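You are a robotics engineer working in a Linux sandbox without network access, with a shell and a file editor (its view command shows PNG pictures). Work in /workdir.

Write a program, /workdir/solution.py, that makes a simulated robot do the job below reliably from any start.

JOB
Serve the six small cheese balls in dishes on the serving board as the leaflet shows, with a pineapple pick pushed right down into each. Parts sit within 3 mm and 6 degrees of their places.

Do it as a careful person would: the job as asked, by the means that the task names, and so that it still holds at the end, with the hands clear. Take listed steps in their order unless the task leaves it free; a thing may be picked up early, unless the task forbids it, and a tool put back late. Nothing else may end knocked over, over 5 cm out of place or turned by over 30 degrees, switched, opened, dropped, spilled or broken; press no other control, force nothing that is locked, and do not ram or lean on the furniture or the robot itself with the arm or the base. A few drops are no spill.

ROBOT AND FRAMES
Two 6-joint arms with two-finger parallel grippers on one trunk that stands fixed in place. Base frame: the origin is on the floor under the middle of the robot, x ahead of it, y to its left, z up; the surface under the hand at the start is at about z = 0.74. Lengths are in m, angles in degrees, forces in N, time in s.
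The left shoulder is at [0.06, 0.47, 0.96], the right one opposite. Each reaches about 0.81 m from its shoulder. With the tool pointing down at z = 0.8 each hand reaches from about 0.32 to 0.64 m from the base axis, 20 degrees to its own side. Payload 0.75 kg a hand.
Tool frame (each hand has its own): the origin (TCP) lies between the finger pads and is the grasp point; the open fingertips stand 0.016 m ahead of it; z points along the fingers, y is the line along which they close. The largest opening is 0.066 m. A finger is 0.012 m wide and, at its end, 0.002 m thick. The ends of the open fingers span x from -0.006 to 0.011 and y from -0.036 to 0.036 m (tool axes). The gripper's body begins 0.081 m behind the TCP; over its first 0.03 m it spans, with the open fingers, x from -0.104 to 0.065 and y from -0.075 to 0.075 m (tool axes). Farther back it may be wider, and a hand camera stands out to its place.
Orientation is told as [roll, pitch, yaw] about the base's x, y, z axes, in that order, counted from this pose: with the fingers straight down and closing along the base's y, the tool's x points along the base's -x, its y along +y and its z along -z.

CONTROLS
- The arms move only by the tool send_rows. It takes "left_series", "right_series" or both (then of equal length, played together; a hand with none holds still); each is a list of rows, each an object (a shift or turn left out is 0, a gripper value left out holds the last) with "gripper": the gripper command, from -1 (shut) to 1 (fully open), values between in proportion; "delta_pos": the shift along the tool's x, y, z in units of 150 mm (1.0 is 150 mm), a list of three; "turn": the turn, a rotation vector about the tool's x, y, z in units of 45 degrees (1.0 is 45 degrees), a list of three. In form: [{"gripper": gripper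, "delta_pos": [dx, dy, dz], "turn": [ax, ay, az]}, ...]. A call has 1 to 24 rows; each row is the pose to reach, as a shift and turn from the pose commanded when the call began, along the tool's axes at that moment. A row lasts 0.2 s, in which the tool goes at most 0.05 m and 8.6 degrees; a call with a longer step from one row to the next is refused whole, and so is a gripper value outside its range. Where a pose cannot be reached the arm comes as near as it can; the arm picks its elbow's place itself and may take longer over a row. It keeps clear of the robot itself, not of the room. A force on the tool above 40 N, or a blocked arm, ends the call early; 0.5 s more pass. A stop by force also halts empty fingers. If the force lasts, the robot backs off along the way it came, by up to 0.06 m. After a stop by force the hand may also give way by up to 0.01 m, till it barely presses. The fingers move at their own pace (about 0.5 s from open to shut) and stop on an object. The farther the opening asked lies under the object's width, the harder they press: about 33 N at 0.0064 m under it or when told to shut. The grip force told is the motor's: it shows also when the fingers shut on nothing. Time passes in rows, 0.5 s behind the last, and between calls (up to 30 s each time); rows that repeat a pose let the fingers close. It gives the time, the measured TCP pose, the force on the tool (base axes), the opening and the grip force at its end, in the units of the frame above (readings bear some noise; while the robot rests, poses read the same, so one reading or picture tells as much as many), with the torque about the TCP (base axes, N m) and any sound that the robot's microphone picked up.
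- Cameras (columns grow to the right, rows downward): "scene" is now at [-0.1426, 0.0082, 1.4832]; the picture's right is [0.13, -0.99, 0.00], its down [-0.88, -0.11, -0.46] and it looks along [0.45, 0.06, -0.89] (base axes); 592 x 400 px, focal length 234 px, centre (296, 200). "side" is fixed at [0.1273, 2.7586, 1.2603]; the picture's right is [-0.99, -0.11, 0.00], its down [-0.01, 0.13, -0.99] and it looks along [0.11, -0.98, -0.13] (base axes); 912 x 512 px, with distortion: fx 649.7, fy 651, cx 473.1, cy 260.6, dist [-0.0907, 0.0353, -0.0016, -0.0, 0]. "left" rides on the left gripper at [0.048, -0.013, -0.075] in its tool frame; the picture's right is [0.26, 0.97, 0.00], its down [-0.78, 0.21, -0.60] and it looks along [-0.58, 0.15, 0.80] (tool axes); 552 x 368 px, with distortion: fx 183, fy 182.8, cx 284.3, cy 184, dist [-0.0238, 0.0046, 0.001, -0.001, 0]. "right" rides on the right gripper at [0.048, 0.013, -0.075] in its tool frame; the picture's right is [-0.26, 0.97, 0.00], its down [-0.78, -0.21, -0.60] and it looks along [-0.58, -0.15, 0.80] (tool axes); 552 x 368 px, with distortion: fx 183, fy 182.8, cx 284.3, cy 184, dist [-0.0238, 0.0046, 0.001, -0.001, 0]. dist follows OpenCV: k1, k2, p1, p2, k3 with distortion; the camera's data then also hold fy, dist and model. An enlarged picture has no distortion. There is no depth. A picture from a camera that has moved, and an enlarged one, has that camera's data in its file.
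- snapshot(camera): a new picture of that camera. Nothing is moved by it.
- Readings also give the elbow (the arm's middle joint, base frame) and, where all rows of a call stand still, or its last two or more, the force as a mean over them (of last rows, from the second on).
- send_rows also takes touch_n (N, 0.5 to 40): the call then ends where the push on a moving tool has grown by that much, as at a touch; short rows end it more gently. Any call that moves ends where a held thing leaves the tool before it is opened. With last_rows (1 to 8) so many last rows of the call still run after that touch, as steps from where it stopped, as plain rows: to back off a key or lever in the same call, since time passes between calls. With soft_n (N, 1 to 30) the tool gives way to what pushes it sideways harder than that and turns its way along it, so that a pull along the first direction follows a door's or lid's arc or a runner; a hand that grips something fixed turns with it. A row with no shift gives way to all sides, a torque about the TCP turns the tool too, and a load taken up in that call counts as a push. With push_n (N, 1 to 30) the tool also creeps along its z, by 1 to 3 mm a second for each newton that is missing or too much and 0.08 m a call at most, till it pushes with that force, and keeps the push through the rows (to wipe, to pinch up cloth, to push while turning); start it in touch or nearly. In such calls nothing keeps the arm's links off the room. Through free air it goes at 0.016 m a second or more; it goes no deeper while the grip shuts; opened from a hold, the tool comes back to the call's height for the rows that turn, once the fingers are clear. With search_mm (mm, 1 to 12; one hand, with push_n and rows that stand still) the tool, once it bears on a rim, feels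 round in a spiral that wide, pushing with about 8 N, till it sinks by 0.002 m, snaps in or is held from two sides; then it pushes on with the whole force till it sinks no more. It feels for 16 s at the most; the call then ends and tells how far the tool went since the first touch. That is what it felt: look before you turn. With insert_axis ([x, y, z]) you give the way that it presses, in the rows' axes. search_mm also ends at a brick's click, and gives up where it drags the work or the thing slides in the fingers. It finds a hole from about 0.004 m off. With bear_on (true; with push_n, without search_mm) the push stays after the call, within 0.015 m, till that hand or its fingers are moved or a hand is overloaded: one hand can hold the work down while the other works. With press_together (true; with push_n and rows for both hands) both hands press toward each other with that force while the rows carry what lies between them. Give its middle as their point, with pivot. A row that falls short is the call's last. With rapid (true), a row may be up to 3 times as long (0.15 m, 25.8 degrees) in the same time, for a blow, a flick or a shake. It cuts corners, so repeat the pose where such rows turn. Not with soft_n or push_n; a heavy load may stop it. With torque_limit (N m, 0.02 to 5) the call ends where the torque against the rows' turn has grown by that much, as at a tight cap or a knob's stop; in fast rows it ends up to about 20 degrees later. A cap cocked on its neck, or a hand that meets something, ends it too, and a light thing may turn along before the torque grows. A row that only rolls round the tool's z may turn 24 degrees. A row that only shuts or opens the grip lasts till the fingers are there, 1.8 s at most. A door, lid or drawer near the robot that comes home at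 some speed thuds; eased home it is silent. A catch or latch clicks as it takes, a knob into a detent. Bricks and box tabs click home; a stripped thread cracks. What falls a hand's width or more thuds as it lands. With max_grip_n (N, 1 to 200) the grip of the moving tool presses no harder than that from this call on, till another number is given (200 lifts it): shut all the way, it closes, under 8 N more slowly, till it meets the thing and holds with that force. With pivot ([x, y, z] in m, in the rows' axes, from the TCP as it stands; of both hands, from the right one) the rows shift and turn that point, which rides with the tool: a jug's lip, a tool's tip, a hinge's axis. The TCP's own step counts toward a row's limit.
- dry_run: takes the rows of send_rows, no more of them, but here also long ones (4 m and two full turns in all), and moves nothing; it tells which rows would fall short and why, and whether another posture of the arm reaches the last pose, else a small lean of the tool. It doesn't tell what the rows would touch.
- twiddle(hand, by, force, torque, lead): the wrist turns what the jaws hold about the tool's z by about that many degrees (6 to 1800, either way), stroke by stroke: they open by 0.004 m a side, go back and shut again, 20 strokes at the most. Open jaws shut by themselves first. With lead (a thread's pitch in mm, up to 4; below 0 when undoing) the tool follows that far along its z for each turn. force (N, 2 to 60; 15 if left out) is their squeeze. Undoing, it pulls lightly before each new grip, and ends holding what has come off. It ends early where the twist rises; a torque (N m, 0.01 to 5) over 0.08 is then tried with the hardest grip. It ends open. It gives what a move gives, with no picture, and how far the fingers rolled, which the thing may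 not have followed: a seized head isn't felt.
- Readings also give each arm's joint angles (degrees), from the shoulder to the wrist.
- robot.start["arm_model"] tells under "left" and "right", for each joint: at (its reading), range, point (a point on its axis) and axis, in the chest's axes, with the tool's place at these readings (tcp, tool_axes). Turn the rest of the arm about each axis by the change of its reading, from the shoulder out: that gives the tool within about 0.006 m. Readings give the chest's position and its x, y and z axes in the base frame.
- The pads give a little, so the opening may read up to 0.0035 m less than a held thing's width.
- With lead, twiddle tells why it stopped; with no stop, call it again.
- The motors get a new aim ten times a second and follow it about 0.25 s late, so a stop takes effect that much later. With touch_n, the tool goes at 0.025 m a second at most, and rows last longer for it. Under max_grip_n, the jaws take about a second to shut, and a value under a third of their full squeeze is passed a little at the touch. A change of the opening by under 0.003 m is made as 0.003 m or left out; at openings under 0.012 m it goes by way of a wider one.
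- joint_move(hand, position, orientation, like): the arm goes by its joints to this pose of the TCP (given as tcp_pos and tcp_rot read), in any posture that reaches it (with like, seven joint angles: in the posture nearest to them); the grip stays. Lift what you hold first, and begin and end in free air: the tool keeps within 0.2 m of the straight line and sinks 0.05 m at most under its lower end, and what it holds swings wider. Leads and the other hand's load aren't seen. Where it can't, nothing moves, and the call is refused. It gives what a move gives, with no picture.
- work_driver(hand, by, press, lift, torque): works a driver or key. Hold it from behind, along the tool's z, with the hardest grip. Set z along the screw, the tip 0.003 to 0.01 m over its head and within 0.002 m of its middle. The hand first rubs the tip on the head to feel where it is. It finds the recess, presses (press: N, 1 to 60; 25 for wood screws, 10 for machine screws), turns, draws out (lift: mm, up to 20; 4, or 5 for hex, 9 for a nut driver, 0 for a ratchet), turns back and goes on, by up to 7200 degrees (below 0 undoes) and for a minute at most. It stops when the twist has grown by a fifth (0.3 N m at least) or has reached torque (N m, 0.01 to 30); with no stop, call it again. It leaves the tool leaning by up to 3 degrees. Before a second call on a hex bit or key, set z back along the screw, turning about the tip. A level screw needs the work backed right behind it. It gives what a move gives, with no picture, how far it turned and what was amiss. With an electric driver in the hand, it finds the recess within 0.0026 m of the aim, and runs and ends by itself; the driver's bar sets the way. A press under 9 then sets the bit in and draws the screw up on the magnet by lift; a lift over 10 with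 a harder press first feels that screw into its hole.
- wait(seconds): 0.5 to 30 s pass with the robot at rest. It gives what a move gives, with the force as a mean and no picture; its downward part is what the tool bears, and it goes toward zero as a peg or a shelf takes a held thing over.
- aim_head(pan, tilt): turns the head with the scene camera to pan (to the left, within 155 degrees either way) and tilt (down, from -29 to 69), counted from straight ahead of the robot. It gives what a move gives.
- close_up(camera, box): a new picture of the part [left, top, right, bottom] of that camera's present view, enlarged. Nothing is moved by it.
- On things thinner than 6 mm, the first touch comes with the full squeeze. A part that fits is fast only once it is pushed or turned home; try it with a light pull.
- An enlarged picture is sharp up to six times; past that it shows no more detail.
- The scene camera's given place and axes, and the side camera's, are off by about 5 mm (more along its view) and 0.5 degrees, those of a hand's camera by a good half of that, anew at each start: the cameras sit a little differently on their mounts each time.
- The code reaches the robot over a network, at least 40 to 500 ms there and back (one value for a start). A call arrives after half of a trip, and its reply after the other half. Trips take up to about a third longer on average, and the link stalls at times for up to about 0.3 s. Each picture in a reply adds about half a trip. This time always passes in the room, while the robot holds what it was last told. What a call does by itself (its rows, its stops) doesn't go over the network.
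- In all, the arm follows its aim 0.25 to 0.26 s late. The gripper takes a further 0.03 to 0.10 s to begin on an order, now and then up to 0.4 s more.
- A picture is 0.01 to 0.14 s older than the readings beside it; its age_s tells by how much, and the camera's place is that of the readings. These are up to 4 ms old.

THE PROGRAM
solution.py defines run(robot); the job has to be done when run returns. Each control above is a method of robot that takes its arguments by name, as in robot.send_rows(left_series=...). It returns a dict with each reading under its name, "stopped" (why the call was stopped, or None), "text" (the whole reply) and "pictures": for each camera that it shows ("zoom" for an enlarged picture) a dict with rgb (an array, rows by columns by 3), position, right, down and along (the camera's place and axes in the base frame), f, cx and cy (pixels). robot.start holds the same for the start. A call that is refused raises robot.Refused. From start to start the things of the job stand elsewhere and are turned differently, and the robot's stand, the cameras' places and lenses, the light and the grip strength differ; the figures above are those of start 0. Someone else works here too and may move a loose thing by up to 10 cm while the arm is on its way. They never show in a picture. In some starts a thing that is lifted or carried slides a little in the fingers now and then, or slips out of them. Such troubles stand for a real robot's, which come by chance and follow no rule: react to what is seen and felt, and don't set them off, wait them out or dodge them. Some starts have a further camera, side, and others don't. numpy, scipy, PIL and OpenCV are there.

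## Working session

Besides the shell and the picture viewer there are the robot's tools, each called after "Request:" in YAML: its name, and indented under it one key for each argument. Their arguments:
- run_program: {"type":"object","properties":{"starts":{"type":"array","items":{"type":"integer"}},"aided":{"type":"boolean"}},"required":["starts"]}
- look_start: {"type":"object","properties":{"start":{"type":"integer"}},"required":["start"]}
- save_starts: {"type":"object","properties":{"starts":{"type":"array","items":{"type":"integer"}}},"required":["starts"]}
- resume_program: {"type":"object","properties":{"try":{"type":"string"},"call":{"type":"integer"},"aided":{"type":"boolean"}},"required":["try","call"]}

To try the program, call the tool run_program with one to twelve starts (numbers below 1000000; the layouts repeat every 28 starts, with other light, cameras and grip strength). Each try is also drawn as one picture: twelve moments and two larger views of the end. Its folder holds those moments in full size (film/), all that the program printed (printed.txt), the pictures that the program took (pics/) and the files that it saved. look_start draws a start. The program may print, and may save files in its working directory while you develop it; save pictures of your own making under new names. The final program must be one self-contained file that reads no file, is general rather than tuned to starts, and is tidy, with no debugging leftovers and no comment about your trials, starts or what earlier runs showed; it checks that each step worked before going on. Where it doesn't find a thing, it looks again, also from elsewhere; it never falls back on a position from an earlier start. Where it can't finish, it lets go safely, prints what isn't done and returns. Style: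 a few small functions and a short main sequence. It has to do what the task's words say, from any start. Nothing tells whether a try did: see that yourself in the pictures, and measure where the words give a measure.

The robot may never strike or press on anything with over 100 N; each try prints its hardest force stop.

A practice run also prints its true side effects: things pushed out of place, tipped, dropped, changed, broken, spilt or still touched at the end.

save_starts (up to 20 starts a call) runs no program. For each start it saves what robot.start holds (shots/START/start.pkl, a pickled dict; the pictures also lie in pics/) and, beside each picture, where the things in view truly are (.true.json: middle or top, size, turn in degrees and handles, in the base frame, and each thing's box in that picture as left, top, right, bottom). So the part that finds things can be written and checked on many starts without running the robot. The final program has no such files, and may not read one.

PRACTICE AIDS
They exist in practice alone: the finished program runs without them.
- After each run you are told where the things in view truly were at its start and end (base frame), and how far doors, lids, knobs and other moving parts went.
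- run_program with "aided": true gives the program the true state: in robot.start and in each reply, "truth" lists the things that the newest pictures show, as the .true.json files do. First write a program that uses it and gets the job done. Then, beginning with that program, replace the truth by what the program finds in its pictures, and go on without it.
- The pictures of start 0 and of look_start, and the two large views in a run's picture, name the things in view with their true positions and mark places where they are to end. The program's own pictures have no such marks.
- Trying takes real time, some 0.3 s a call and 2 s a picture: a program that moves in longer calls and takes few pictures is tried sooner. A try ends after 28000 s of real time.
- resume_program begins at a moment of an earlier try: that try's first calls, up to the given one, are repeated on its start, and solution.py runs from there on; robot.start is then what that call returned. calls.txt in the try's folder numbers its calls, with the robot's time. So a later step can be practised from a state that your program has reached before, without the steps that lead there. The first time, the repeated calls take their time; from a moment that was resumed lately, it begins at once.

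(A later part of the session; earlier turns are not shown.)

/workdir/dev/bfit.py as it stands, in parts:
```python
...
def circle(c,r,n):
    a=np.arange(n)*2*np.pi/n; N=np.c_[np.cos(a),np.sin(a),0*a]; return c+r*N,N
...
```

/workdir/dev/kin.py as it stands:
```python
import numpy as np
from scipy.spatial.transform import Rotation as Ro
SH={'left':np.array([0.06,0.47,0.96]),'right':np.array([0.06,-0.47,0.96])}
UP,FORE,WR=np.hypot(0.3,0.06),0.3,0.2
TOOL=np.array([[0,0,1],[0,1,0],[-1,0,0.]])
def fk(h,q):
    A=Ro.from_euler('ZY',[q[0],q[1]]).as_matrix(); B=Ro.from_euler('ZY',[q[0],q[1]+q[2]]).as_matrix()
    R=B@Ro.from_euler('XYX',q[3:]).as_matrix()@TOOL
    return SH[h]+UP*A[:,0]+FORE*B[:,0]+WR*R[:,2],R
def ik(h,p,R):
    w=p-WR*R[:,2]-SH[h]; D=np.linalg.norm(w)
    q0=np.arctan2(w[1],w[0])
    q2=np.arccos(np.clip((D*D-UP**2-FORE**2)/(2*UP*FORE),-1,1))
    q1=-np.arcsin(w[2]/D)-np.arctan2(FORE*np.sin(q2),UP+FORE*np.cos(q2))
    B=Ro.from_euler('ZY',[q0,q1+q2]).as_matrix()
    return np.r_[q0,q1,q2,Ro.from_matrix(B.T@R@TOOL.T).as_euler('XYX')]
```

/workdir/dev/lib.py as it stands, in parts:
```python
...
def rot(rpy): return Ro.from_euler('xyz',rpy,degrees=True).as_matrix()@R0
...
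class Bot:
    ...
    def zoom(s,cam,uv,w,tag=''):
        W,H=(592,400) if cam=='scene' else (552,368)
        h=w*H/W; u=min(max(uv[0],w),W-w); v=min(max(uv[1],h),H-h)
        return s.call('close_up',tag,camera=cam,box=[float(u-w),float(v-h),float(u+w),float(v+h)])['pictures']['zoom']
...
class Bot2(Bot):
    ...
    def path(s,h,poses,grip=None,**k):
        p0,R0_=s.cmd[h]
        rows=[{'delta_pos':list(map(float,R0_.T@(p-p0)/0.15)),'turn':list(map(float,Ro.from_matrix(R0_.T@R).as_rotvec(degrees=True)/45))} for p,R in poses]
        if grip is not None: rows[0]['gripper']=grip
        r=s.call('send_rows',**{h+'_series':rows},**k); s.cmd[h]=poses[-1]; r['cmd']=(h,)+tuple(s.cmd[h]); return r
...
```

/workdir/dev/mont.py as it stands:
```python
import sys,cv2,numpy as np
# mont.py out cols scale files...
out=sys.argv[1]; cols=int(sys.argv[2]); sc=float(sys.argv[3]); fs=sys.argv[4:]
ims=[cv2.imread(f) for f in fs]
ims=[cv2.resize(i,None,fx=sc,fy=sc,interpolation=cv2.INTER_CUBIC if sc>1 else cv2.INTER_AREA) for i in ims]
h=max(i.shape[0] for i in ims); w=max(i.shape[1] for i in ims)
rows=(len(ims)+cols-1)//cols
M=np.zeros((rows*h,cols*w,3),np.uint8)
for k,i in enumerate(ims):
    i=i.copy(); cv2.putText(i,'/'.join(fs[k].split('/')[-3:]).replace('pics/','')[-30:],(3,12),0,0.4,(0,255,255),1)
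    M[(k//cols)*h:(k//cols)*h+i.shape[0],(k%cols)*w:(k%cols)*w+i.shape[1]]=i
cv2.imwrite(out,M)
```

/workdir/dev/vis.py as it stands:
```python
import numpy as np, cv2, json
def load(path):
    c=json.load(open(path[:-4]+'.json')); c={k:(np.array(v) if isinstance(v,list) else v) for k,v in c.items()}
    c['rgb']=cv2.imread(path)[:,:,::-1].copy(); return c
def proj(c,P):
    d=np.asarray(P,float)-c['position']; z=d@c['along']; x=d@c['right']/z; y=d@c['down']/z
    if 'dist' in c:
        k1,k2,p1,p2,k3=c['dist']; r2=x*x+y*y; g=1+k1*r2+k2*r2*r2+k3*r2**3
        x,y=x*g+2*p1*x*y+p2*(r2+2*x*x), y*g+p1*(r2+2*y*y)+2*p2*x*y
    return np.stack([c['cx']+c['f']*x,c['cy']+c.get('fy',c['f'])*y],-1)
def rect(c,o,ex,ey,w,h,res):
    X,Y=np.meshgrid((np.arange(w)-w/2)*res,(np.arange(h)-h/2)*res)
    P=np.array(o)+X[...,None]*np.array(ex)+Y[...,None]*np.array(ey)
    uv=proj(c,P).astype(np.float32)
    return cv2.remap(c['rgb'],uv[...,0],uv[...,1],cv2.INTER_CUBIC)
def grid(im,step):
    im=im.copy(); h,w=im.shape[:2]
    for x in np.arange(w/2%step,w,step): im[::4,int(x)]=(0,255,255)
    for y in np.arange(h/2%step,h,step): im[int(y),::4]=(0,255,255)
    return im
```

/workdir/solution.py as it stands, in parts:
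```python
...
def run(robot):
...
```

View /workdir/pics/m.png

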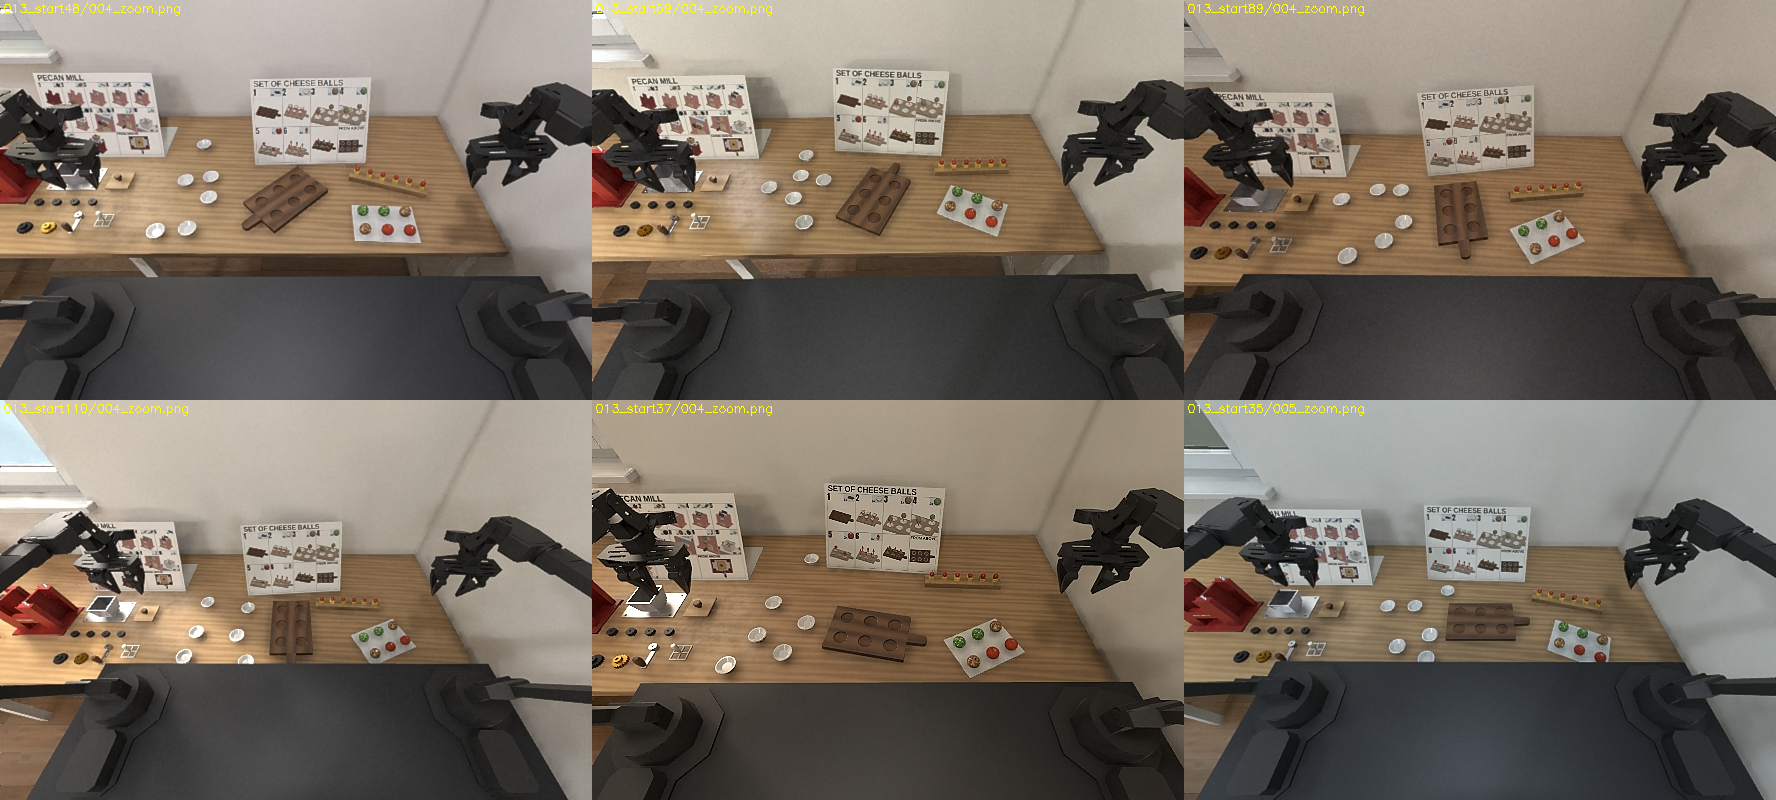

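```bash
cd /workdir; cat > dev/layouts.py <<'E'
import json,glob,pickle,os,numpy as np
def layout(s):
    T={}
    for f in glob.glob(f'/workdir/shots/{s}/pics/*.true.json'):
        for t in json.load(open(f))['things']:
            T[(t['name'],tuple(t['centre']))]=t
    return list(T.values())
if __name__=='__main__':
  names=set()
  for s in range(28):
    L=layout(s); names|={(t['name'],tuple(t['size'])) for t in L}
    g=lambda n:[t for t in L if n in t['name']]
    b=g('serving board')[0]; a=np.radians(b['yaw']); c=np.array(b['centre'][:2])-0.03*np.array([np.cos(a),np.sin(a)])
    print(s,'B',c.round(2),b['yaw'],'D',' '.join('%d,%d'%(t['centre'][0]*100,t['centre'][1]*100) for t in sorted(g('dish'),key=lambda t:t['centre'])),'| balls',len(g('cheese ball')),np.mean([t['centre'][:2] for t in g('cheese ball')],0).round(2),'| picks',len(g('pineapple pick')),np.mean([t['centre'][:2] for t in g('pineapple pick')],0).round(2), [(t['name'][:8],t['centre'][:2],t['yaw']) for t in g('leaflet')])
  print(names)
E
python dev/layouts.py
```

```text
0 B [0.34 0.06] -96.0 D 26,33 31,24 40,24 44,36 54,13 65,32 | balls 6 [ 0.34 -0.31] | picks 3 [ 0.49 -0.27] []
1 B [0.43 0.05] -90.0 D 28,8 29,33 41,22 44,30 56,27 57,11 | balls 6 [ 0.35 -0.27] | picks 3 [ 0.56 -0.21] []
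2 B [0.42 0.07] 0.0 D 28,37 28,21 40,29 40,44 50,42 59,21 | balls 6 [ 0.36 -0.27] | picks 3 [ 0.55 -0.16] []
3 B [0.4  0.07] 24.0 D 30,31 35,39 43,26 46,35 47,45 65,25 | balls 6 [ 0.33 -0.27] | picks 3 [ 0.56 -0.25] []
4 B [0.41 0.06] -88.0 D 30,33 32,23 37,48 44,22 52,32 67,36 | balls 6 [ 0.36 -0.28] | picks 3 [ 0.56 -0.19] []
5 B [0.45 0.07] -170.0 D 27,39 32,29 40,24 49,48 54,28 54,36 | balls 6 [ 0.36 -0.22] | picks 3 [ 0.53 -0.18] []
6 B [0.45 0.01] 152.0 D 29,41 30,32 38,23 45,40 49,25 57,36 | balls 6 [ 0.37 -0.23] | picks 3 [ 0.53 -0.24] []
7 B [0.38 0.  ] -90.0 D 22,18 27,28 31,18 44,36 44,25 52,13 | balls 6 [ 0.29 -0.35] | picks 3 [ 0.49 -0.28] []
8 B [0.48 0.07] -34.0 D 41,28 42,41 51,30 52,41 62,32 74,29 | balls 6 [ 0.45 -0.28] | picks 3 [ 0.64 -0.2 ] []
9 B [0.38 0.06] -101.0 D 26,46 30,30 36,40 41,25 49,38 72,29 | balls 6 [ 0.33 -0.3 ] | picks 3 [ 0.6  -0.21] []
10 B [0.4  0.01] 17.0 D 27,37 28,26 40,37 44,22 56,22 57,44 | balls 6 [ 0.33 -0.25] | picks 3 [ 0.51 -0.21] []
11 B [0.38 0.05] -93.0 D 31,26 35,45 44,47 46,24 48,36 60,29 | balls 6 [ 0.33 -0.31] | picks 3 [ 0.48 -0.25] []
12 B [0.4  0.04] 6.0 D 26,40 37,36 38,49 38,21 48,25 51,34 | balls 6 [ 0.35 -0.22] | picks 3 [ 0.59 -0.22] []
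13 B [0.5  0.05] -26.0 D 40,27 50,32 55,42 58,23 60,32 71,32 | balls 6 [ 0.45 -0.27] | picks 3 [ 0.64 -0.23] []
14 B [0.34 0.01] -9.0 D 27,32 28,24 38,36 39,17 51,22 51,34 | balls 6 [ 0.3  -0.24] | picks 3 [ 0.46 -0.2 ] []
15 B [0.38 0.04] -9.0 D 29,28 35,40 43,25 46,39 59,33 64,21 | balls 6 [ 0.32 -0.31] | picks 3 [ 0.52 -0.21] []
16 B [0.38 0.03] 22.0 D 25,45 29,26 39,51 39,38 45,21 56,24 | balls 6 [ 0.31 -0.32] | picks 3 [ 0.53 -0.2 ] []
17 B [0.43 0.07] -126.0 D 29,35 31,27 41,43 41,32 50,43 51,30 | balls 6 [ 0.35 -0.32] | picks 3 [ 0.55 -0.21] []
18 B [0.39 0.05] 32.0 D 24,35 34,27 37,42 43,30 58,38 62,27 | balls 6 [ 0.33 -0.24] | picks 3 [ 0.54 -0.18] []
19 B [0.33 0.03] 6.0 D 22,18 26,31 35,34 41,19 49,39 49,21 | balls 6 [ 0.35 -0.34] | picks 3 [ 0.5  -0.22] []
20 B [0.51 0.03] 133.0 D 36,43 37,33 50,29 57,39 59,30 77,36 | balls 6 [ 0.4  -0.28] | picks 3 [ 0.59 -0.26] []
21 B [0.41 0.02] -15.0 D 27,34 29,20 38,43 43,23 56,21 62,35 | balls 6 [ 0.37 -0.26] | picks 3 [ 0.56 -0.2 ] []
22 B [0.42 0.08] -169.0 D 24,44 26,25 31,35 34,23 41,35 43,50 | balls 6 [ 0.31 -0.23] | picks 3 [ 0.46 -0.21] []
23 B [0.43 0.03] 175.0 D 29,18 31,45 36,31 44,19 55,21 60,39 | balls 6 [ 0.32 -0.28] | picks 3 [ 0.52 -0.26] []
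24 B [0.45 0.06] -148.0 D 26,42 36,24 39,39 46,28 52,38 55,24 | balls 6 [ 0.36 -0.24] | picks 3 [ 0.54 -0.22] []
25 B [0.35 0.04] -97.0 D 21,23 27,37 31,23 39,39 49,23 50,33 | balls 6 [ 0.34 -0.33] | picks 3 [ 0.59 -0.2 ] []
26 B [0.38 0.02] -179.0 D 21,18 23,40 32,23 34,39 46,20 49,38 | balls 6 [ 0.31 -0.33] | picks 3 [ 0.49 -0.15] []
27 B [0.39 0.02] 2.0 D 29,34 34,18 46,35 46,19 54,27 56,39 | balls 6 [ 0.33 -0.21] | picks 3 [ 0.49 -0.16] []
{('serving board', (0.31, 0.16, 0.018)), ('chive cheese ball', (0.037, 0.037, 0.032)), ('pineapple pick', (0.018, 0.018, 0.061)), ('tasting dish', (0.055, 0.055, 0.018)), ('paprika cheese ball', (0.037, 0.037, 0.032)), ('pecan cheese ball', (0.037, 0.037, 0.032))}
```

```bash
cd /workdir; cat runs/013_start35/pics/016_zoom.json; echo; cat runs/013_start35/pics/017_zoom.json; echo; python - <<'E'
import glob,subprocess,sys
sys.path.insert(0,'dev')
from vis import *
fs=[]
for s in (35,48,110):
    z=sorted(glob.glob(f'runs/013_start{s}/pics/*zoom.png')); fs+=[z[-3],z[-1]]
subprocess.run(['python','dev/mont.py','pics/m.png','2','1.4']+fs)
import pickle
d=pickle.load(open('shots/0/start.pkl','rb')); print(d.keys()); print([ (j['range']) for j in d['arm_model']['left']['joints']] if 'joints' in d['arm_model']['left'] else d['arm_model']['left'])
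E
ls runs/011_start2/pics | grep png | tr '\n' ' '; ls runs/012_start2/pics | grep png | tr '\n' ' '; ls runs/008_start0/pics | grep png | tr '\n' ' '
```

```text
{"position": [0.3885, 0.2669, 1.065], "right": [-0.2508, 0.9669, 0.0475], "down": [0.8767, 0.206, 0.4348], "along": [0.4106, 0.1507, -0.8993], "f": 177.5, "cx": 282.9, "cy": 187.0, "age_s": 0.049}
{"position": [0.3886, 0.2669, 1.065], "right": [-0.2508, 0.9669, 0.0474], "down": [0.8766, 0.206, 0.4348], "along": [0.4106, 0.1507, -0.8993], "f": 555.0, "cx": 288.6, "cy": 275.6, "age_s": 0.055}
dict_keys(['stopped', 'text', 'time', 'left_tcp_pos', 'left_tcp_rot', 'left_wrist_force', 'left_ft_torque', 'left_grip_width', 'left_grip_force', 'left_joint angles', 'left_elbow', 'right_tcp_pos', 'right_tcp_rot', 'right_wrist_force', 'right_ft_torque', 'right_grip_width', 'right_grip_force', 'right_joint angles', 'right_elbow', 'chest position', 'chest axes', 'head pan, tilt', 'pictures', 'arm_model'])
{'at': [65.35, 42.56, 0.0, 44.75, 0.02, 93.76, 64.92], 'range': [[-175.0, 175.0], [-104.0, 70.0], [0.0, 0.0], [2.0, 178.0], [-175.0, 175.0], [-105.0, 126.0], [-175.0, 175.0]], 'point': [[0.06, 0.47, -0.048], [0.06, 0.47, 0.0], [0.06, 0.47, 0.0], [0.1629, 0.2457, 0.1807], [0.2463, 0.0641, 0.19], [0.2879, -0.0267, 0.1947], [0.2871, -0.0249, 0.09]], 'axis': [[0.0, 0.0, -1.0], [0.9089, 0.4171, 0.0], [0.0, 0.0, 0.0], [0.9089, 0.4171, 0.0], [-0.4167, 0.9079, -0.0468], [0.9089, 0.4171, -0.0003], [0.0081, -0.0169, 0.9998]], 'slides': [False, False, False, False, False, False, False], 'tcp': [0.2864, -0.0233, -0.005], 'tool_axes': [[-1.0, 0.0067, 0.0075], [0.0068, 0.9998, 0.0169], [-0.0073, 0.0169, -0.9998]]}
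000_left.png 000_right.png 000_scene.png 000_side.png 011_zoom.png 014_zoom.png 016_zoom.png 019_zoom.png 029_zoom.png 031_zoom.png 035_zoom.png 039_scene.png 043_zoom.png 050_zoom.png 053_zoom.png 055_zoom.png 066_zoom.png 068_zoom.png 072_zoom.png 076_scene.png 085_zoom.png 092_zoom.png 095_zoom.png 097_zoom.png 098_scene.png 099_zoom.png 105_zoom.png 107_zoom.png 110_zoom.png 112_zoom.png 114_zoom.png 116_zoom.png 124_zoom.png 127_zoom.png 129_zoom.png 131_zoom.png 133_zoom.png 137_zoom.png 000_left.png 000_right.png 000_scene.png 000_side.png 004_left.png 005_zoom.png 010_left.png 011_zoom.png 016_left.png 019_left.png 020_zoom.png 052_right.png 055_right.png 056_zoom.png 061_right.png 062_zoom.png 066_right.png 067_zoom.png 069_right.png 070_zoom.png 
```

View /workdir/pics/m.png

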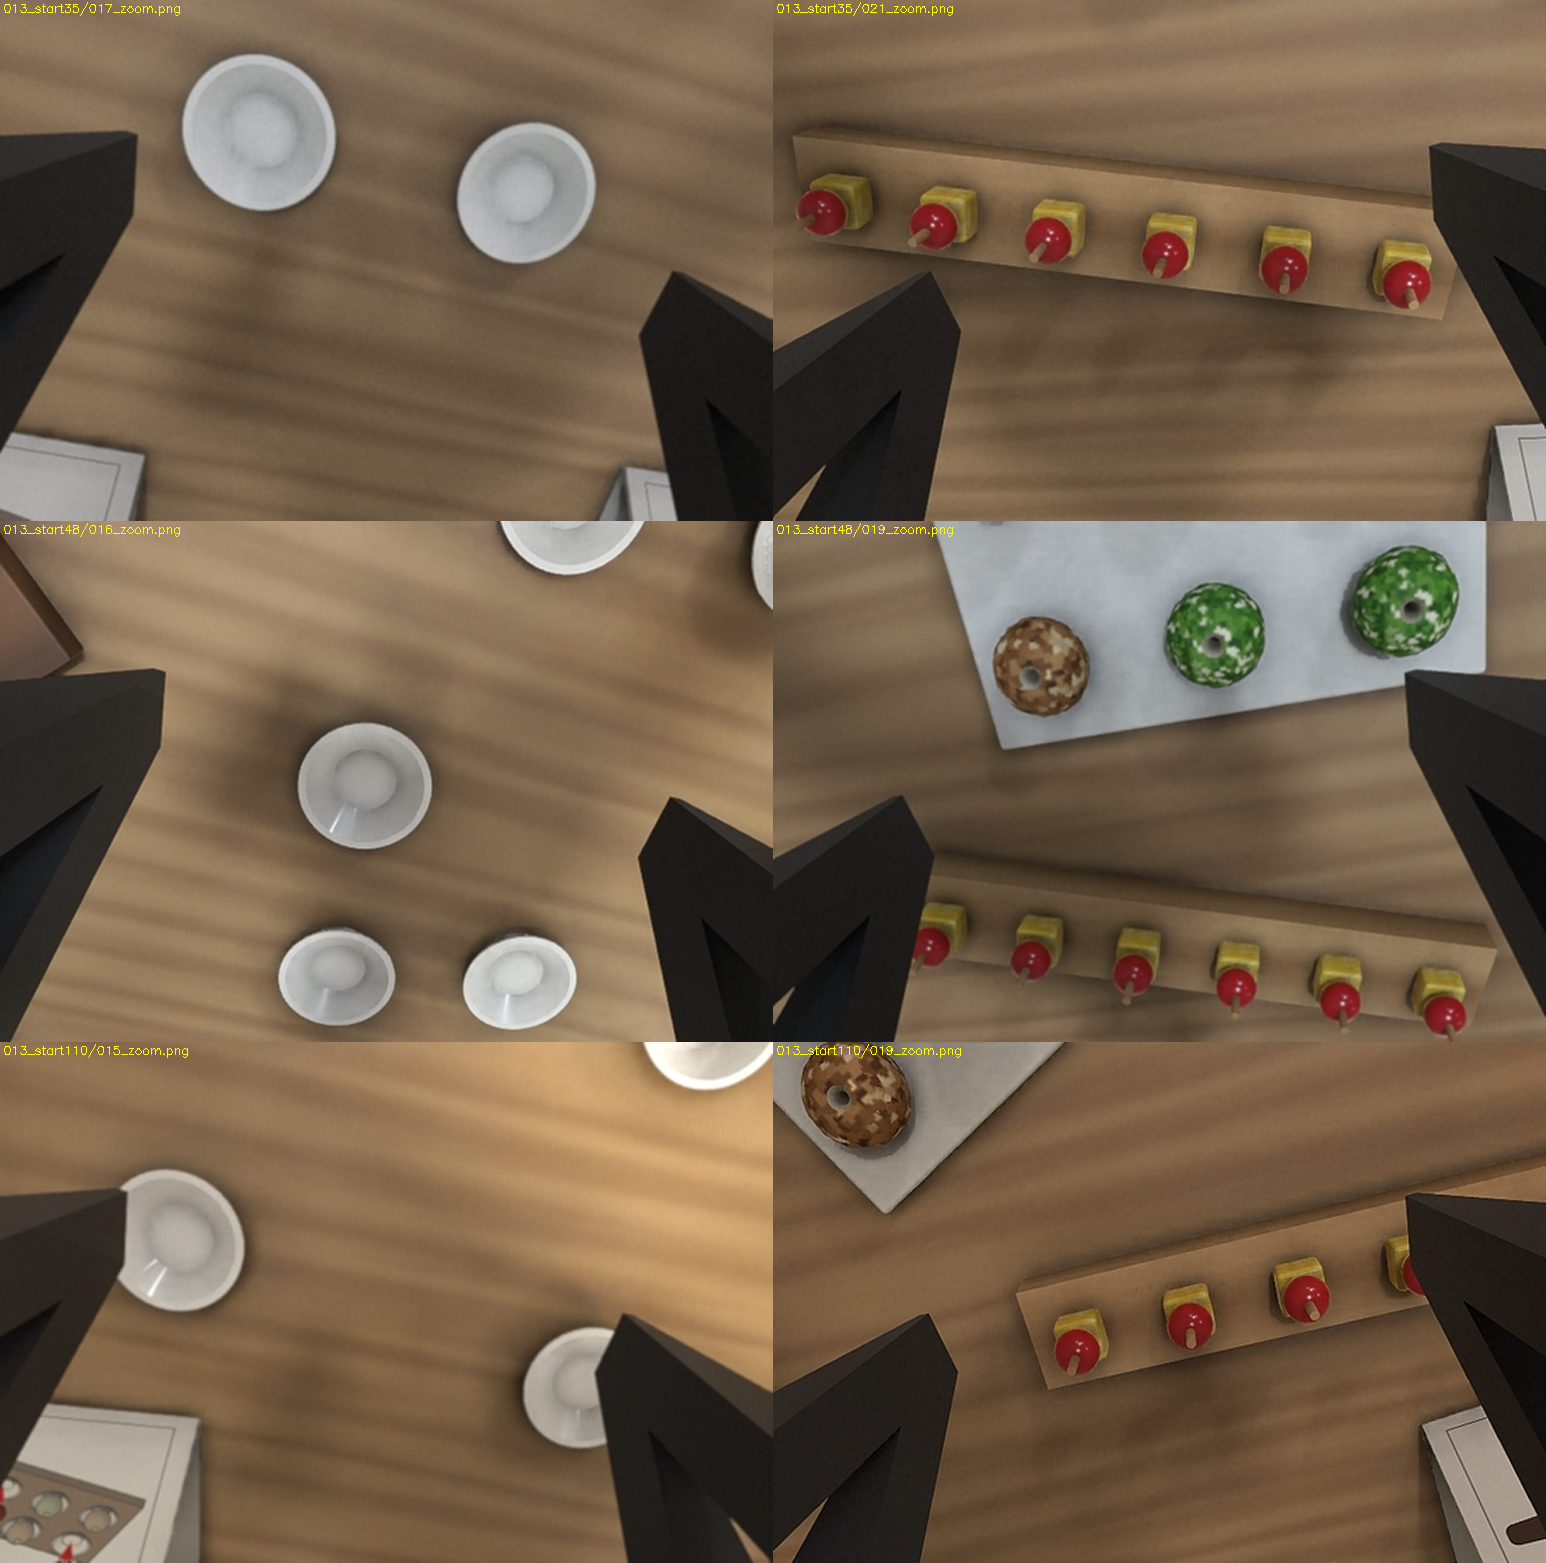

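```bash
cd /workdir; cat > dev/fing.py <<'E'
import glob,sys,pickle
sys.path.insert(0,'/workdir/dev')
from vis import *
from lib import rot
ims=[]
for s in (35,48,110,37):
    z=sorted(glob.glob(f'runs/013_start{s}/pics/*zoom.png'))
    log=pickle.load(open(f'runs/013_start{s}/log.pkl','rb'))
    row=[]
    for side,f in (('left',z[-3]),('right',z[-1])):
        c=load(f)
        r=[l[2] for l in log if side+'_series' in l[1] and l[0]=='send_rows'][-1]
        p,R=np.array(r[side+'_tcp_pos']),rot(r[side+'_tcp_rot']); w=r[side+'_grip_width']
        print(side,(R.T@(c['position']-p)).round(4),(R.T@c['along']).round(4),(R.T@c['right']).round(4),w)
        for sg in (1,-1):
            im=rect(c,p+R[:,1]*sg*w/2,R[:,0],R[:,2],400,400,0.00012)
            row.append(grid(im,2/0.12*2.5))
    ims.append(np.hstack(row))
cv2.imwrite('pics/m.png',np.vstack(ims)[...,::-1])
E
python dev/fing.py
```

```text
left [ 0.0479 -0.0128 -0.0754] [-0.5775  0.1521  0.8022] [2.552e-01 9.669e-01 5.000e-04] 0.066
right [ 0.048   0.0117 -0.0741] [-0.5782 -0.1522  0.8015] [-0.2563  0.9666 -0.0013] 0.066
left [ 0.048  -0.0134 -0.0752] [-0.5759  0.153   0.8031] [2.580e-01 9.661e-01 9.000e-04] 0.066
right [ 0.0488  0.0116 -0.0739] [-0.5773 -0.1519  0.8024] [-2.554e-01  9.667e-01 -9.000e-04] 0.066
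left [ 0.048  -0.0129 -0.0752] [-0.5773  0.1531  0.802 ] [ 2.557e-01  9.667e-01 -6.000e-04] 0.066
right [ 0.0475  0.0123 -0.0744] [-0.5765 -0.1523  0.8028] [-2.559e-01  9.667e-01 -2.000e-04] 0.066
left [ 0.0484 -0.0129 -0.0751] [-0.5768  0.1524  0.8026] [ 2.548e-01  9.670e-01 -5.000e-04] 0.066
right [ 0.0492  0.0134 -0.0737] [-0.5766 -0.1539  0.8025] [-2.580e-01  9.661e-01 -1.000e-04] 0.066
```

View /workdir/pics/m.png

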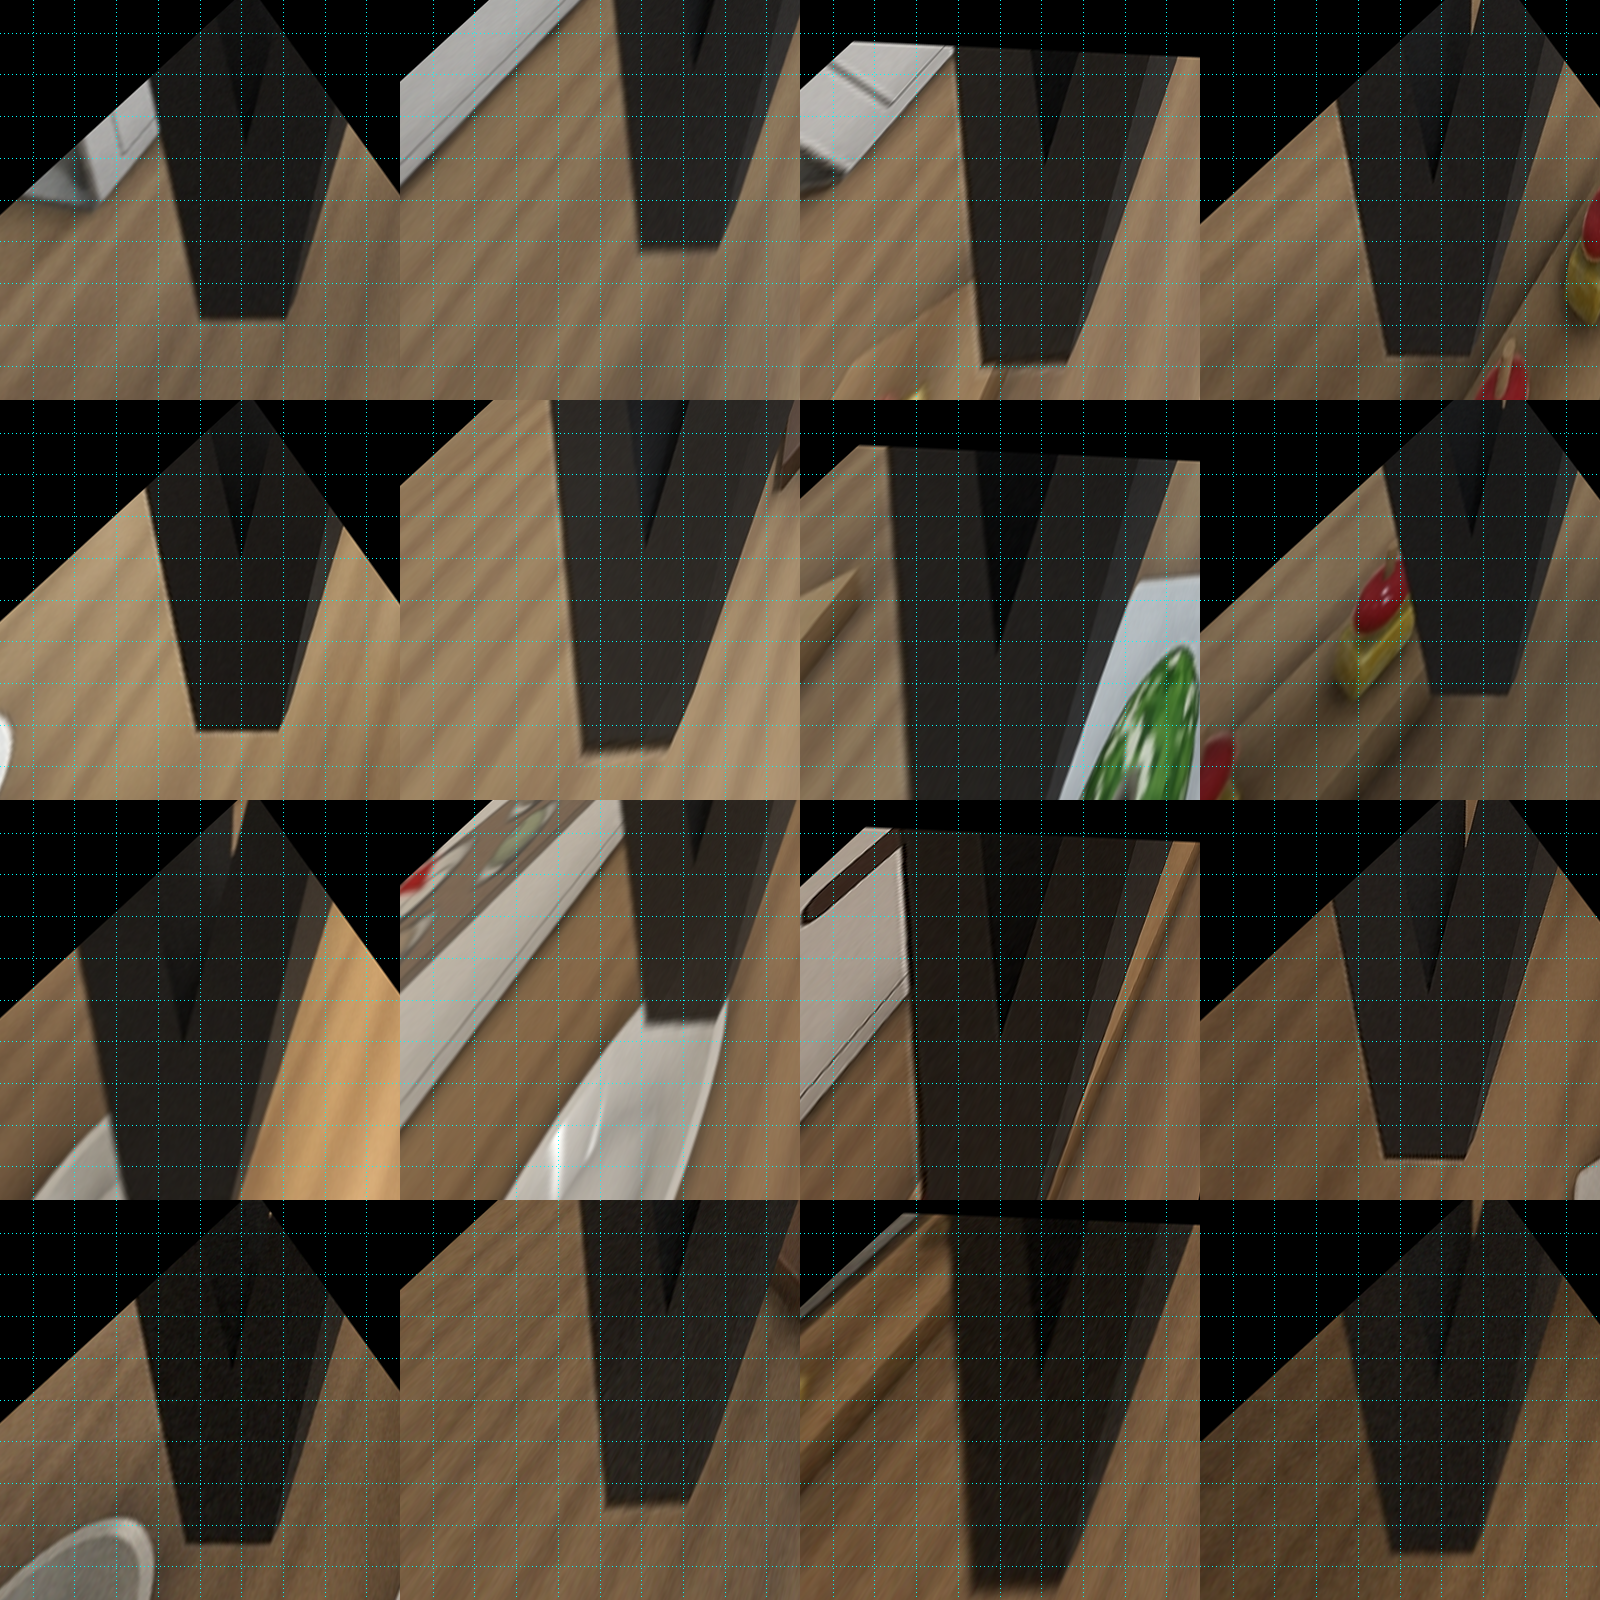

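```bash
cd /workdir; cat > dev/vision.py <<'E'
from collections import namedtuple

import cv2
import numpy as np
from scipy.spatial.transform import Rotation
from scipy.stats import qmc

X, Y, Z = LEVEL = np.eye(3)
SCATTER = 2 * qmc.Halton(6, scramble=False).random(12000) - 1


def turn(vector):
    return Rotation.from_rotvec(vector).as_matrix()


def turn_of(matrix):
    return Rotation.from_matrix(matrix).as_rotvec()


def euler(order, angles):
    return Rotation.from_euler(order, angles).as_matrix()


def ring(radius, z, x=0.0, y=0.0):
    angle = np.linspace(0, 2 * np.pi, 72, endpoint=False)
    return np.c_[x + radius * np.cos(angle), y + radius * np.sin(angle), np.full(72, z)]


def sphere(radius, z):
    height, angle = np.linspace(-1, 1, 1200), 2.39996 * np.arange(1200)
    wide = np.sqrt(1 - height**2)
    return radius * np.c_[wide * np.cos(angle), wide * np.sin(angle), height] + z * Z


def lattice(*values):
    return np.stack(np.meshgrid(*values, indexing="ij"), -1).reshape(-1, len(values)).astype(float)


Piece = namedtuple("Piece", "cloud tint above", defaults=[(0, 0, 0), -1.0])
Fit = namedtuple("Fit", "quality place axes")


class View:
    def __init__(self, picture, eye=None, axes=None):
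        self.rgb = picture["rgb"].astype(np.float32)
        self.eye = np.array(picture["position"]) if eye is None else eye
        self.axes = np.array([picture[k] for k in ("right", "down", "along")]).T if axes is None else axes
        self.f, self.centre = picture["f"], np.array([picture["cx"], picture["cy"]]) - 0.5
        self.clear = np.zeros(self.rgb.shape[:2], np.float32)
        self.clear[3:-3, 3:-3] = 1
        self.slopes = {}

    def depth(self, points):
        return (points - self.eye) @ self.axes[:, 2]

    def pixels(self, points):
        local = (points - self.eye) @ self.axes
        return self.centre + self.f * local[..., :2] / np.maximum(local[..., 2:], 0.001)

    def sample(self, image, pixels):
        at = pixels.astype(np.float32).reshape(-1, pixels.shape[-2], 2)
        return cv2.remap(image, at, None, cv2.INTER_LINEAR).reshape(pixels.shape[:-1] + image.shape[2:])

    def hull(self, points):
        points = points[self.depth(points) > 0.005]
        if len(points) < 3:
            return points
        return points[cv2.convexHull(self.pixels(points).astype(np.float32), returnPoints=False)[:, 0]]

    def hide(self, points, margin):
        corners = self.hull(points)
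        if len(corners) > 2:
            polygon = self.pixels(corners).astype(np.int32)
            cv2.fillConvexPoly(self.clear, polygon, 0)
            cv2.polylines(self.clear, [polygon], True, 0, int(2 * margin * self.f / self.depth(corners).max()) + 1)

    def steps(self, pixels, normals, tints, blur):
        if blur not in self.slopes:
            soft = cv2.GaussianBlur(self.rgb, (0, 0), blur)
            scale = blur / 8 / (cv2.GaussianBlur(self.rgb.mean(2), (0, 0), 3 * blur + 3) + 15)[..., None]
            self.slopes[blur] = [cv2.Sobel(soft, cv2.CV_32F, *order) * scale for order in ((1, 0), (0, 1))]
        right, down = (self.sample(slope, pixels) for slope in self.slopes[blur])
        nx, ny = normals[..., :1].astype(np.float32), normals[..., 1:].astype(np.float32)
        across, along = right * nx + down * ny, right * ny - down * nx
        fitting = np.einsum("...c,...c", across, tints) <= 0
        return np.einsum("...c,...c", across, across) * fitting, np.einsum("...c,...c", along, along)

    def normals(self, points, tangents):
        pixels = self.pixels(points)
        ahead = self.pixels(points + tangents) - pixels
        return pixels, ahead[..., ::-1] * [1, -1] / (np.linalg.norm(ahead, axis=-1, keepdims=True) + 1e-9)

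    def support(self, points, tangents, tints, blur):
        pixels, normals = self.normals(points, tangents)
        across, along = self.steps(pixels, normals, tints, blur)
        seen = self.sample(self.clear, pixels)
        return (seen * (across - along) / (across + along + FAINT**2)).sum(-1) / (0.8 * seen.sum(-1) + 0.2 * seen.shape[-1])

    def trace(self, shape, place, axes, count):
        loops = [self.hull(place + piece.cloud @ axes.T) for piece in shape]
        loops = [(np.r_[loop, loop[:1]], piece) for loop, piece in zip(loops, shape) if len(loop) > 2]
        runs = [np.r_[0, np.linalg.norm(np.diff(loop, axis=0), axis=1).cumsum()] for loop, _ in loops]
        spacing, rows = sum(run[-1] for run in runs) / count, [np.zeros((0, 9))]
        for (loop, piece), run in zip(loops, runs):
            marks = np.linspace(0, run[-1], 2 * max(int(run[-1] / spacing), 10) + 1)
            points = np.array([np.interp(marks, run, values) for values in loop.T]).T
            middles, tangents = points[1::2], 0.05 * np.diff(points[::2], axis=0)
            row = np.c_[middles, tangents, np.tile(piece.tint, (len(middles), 1))]
            rows.append(row[(middles - place) @ axes[:, 2] > piece.above])
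        return np.split(np.vstack(rows), 3, axis=1)


FAINT = 0.02


def leeway(x=0.0, y=0.0, z=0.0, tilt=0.0, yaw=0.0):
    return np.diag([x, y, z, *np.radians([tilt, tilt, yaw])])


def search(view, shape, place, axes, spread, tries, blur, count=60):
    points, tangents, tints = view.trace(shape, place, axes, count)
    weights = SCATTER[:tries, np.argsort(np.argsort(-np.abs(spread * [1, 1, 1, 0.05, 0.05, 0.05]).sum(1)))]
    moves = np.r_[np.zeros((1, 6)), weights @ spread]
    turns = turn(moves[:, 3:])
    back = turns.transpose(0, 2, 1)
    scores = view.support((points - place) @ back + (place + moves[:, :3])[:, None], tangents @ back, tints, blur)
    best = scores.argmax()
    return Fit(scores[best], place + moves[best, :3], turns[best] @ axes)


def refine(view, shape, start, place, axes, spread, reach=5.0, count=160):
    weights = np.linalg.lstsq(spread.T, np.r_[start.place - place, turn_of(start.axes @ axes.T)], rcond=None)[0]
    for window in np.geomspace(reach, 1.5, 6):
        move = weights @ spread
        here = place + move[:3]
        points, tangents, tints = view.trace(shape, here, turn(move[3:]) @ axes, count)
        pixels, normals = view.normals(points, tangents)
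        offsets = np.linspace(-2 * window, 2 * window, 25)
        across, along = view.steps(pixels[:, None] + offsets[:, None] * normals[:, None], normals[:, None], tints[:, None], 1.0)
        strength = np.sqrt(np.maximum(across - along, 0))
        peak = (strength[:, 1:-1] * np.exp(-0.5 * (offsets[1:-1] / window)**2)).argmax(1) + 1
        near = np.exp(-0.5 * (offsets - offsets[peak, None])**2) * strength**2
        misses = near @ offsets / (near.sum(1) + 1e-12)
        height = strength[np.arange(len(peak)), peak]**2
        trust = view.sample(view.clear, pixels) * height / (height + FAINT**2)
        slopes = np.array([((view.pixels(points + 1e-4 * (row[:3] + np.cross(row[3:], points - here))) - pixels)
                            * normals).sum(1) * 1e4 for row in spread]).T
        change = np.zeros(len(spread))
        for _ in range(4):
            weighted = slopes.T * trust / (1 + (2.5 * (misses - slopes @ change) / window)**2)**2 * 0.25
            change = np.linalg.solve(weighted @ slopes + 4 * np.eye(len(spread)), weighted @ misses - 4 * weights)
        weights = weights + change
    move = weights @ spread
    place, axes = place + move[:3], turn(move[3:]) @ axes
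    return Fit(view.support(*view.trace(shape, place, axes, count), 1.0), place, axes)
E
cat > dev/vt.py <<'E'
import sys,glob,json,pickle,time
sys.path.insert(0,'/workdir/dev')
import numpy as np, cv2
np.set_printoptions(suppress=True,precision=2,linewidth=170)
def pic(path):
    c=json.load(open(path[:-4]+'.json')); c['rgb']=cv2.imread(path)[:,:,::-1].copy(); return c
def draw(view,items,scale=2):
    im=cv2.resize(np.clip(view.rgb*(0.6+0.4*view.clear[...,None]),0,255).astype(np.uint8),None,fx=scale,fy=scale,interpolation=cv2.INTER_CUBIC)
    for shape,fit in items:
        P=view.trace(shape,fit.place,fit.axes,160 if len(shape)>3 else 60)[0]
        for u in (view.pixels(P)+.5)*scale-.5:
            if abs(u).max()<1e4: cv2.circle(im,(int(u[0]*16),int(u[1]*16)),14,(0,255,255),-1,cv2.LINE_AA,4)
    return im
def sheet(ims,cols,out='/workdir/pics/m.png'):
    h=max(i.shape[0] for i in ims); w=max(i.shape[1] for i in ims); rows=(len(ims)+cols-1)//cols
    M=np.zeros((rows*h,cols*w,3),np.uint8)
    for k,i in enumerate(ims): M[k//cols*h:k//cols*h+i.shape[0],k%cols*w:k%cols*w+i.shape[1]]=i
    cv2.imwrite(out,M[...,::-1])
E
python - <<'E'
import sys; sys.path.insert(0,'dev')
from vt import *
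from lib import rot
for side in ('left','right'):
    M=[]
    for s in range(28):
        d=pickle.load(open(f'shots/{s}/start.pkl','rb')); c=d['pictures'][side]; p,R=np.array(d[side+'_tcp_pos']),rot(d[side+'_tcp_rot'])
        M.append(np.r_[R.T@(np.array(c['position'])-p)*1000,R.T@c['right']*1000,R.T@c['along']*1000,c['f']])
    print(np.mean(M,0),'\n',np.std(M,0))
E
python dev/mont.py pics/m.png 4 0.8 runs/011_start2/pics/{011,014,019,029,031,035,050,053,055,066,068,072,085,092,095,097}_zoom.png
```

```text
[  48.19  -12.72  -75.    255.64  966.75    0.32 -576.9   152.31  802.5   183.  ] 
 [0.4  0.31 0.16 0.86 0.23 0.97 0.77 0.89 0.52 0.  ]
[  48.03   12.74  -74.01 -256.2   966.61    0.31 -576.82 -153.17  802.39  183.  ] 
 [0.78 0.8  0.17 0.65 0.19 0.65 0.61 0.74 0.5  0.  ]
```

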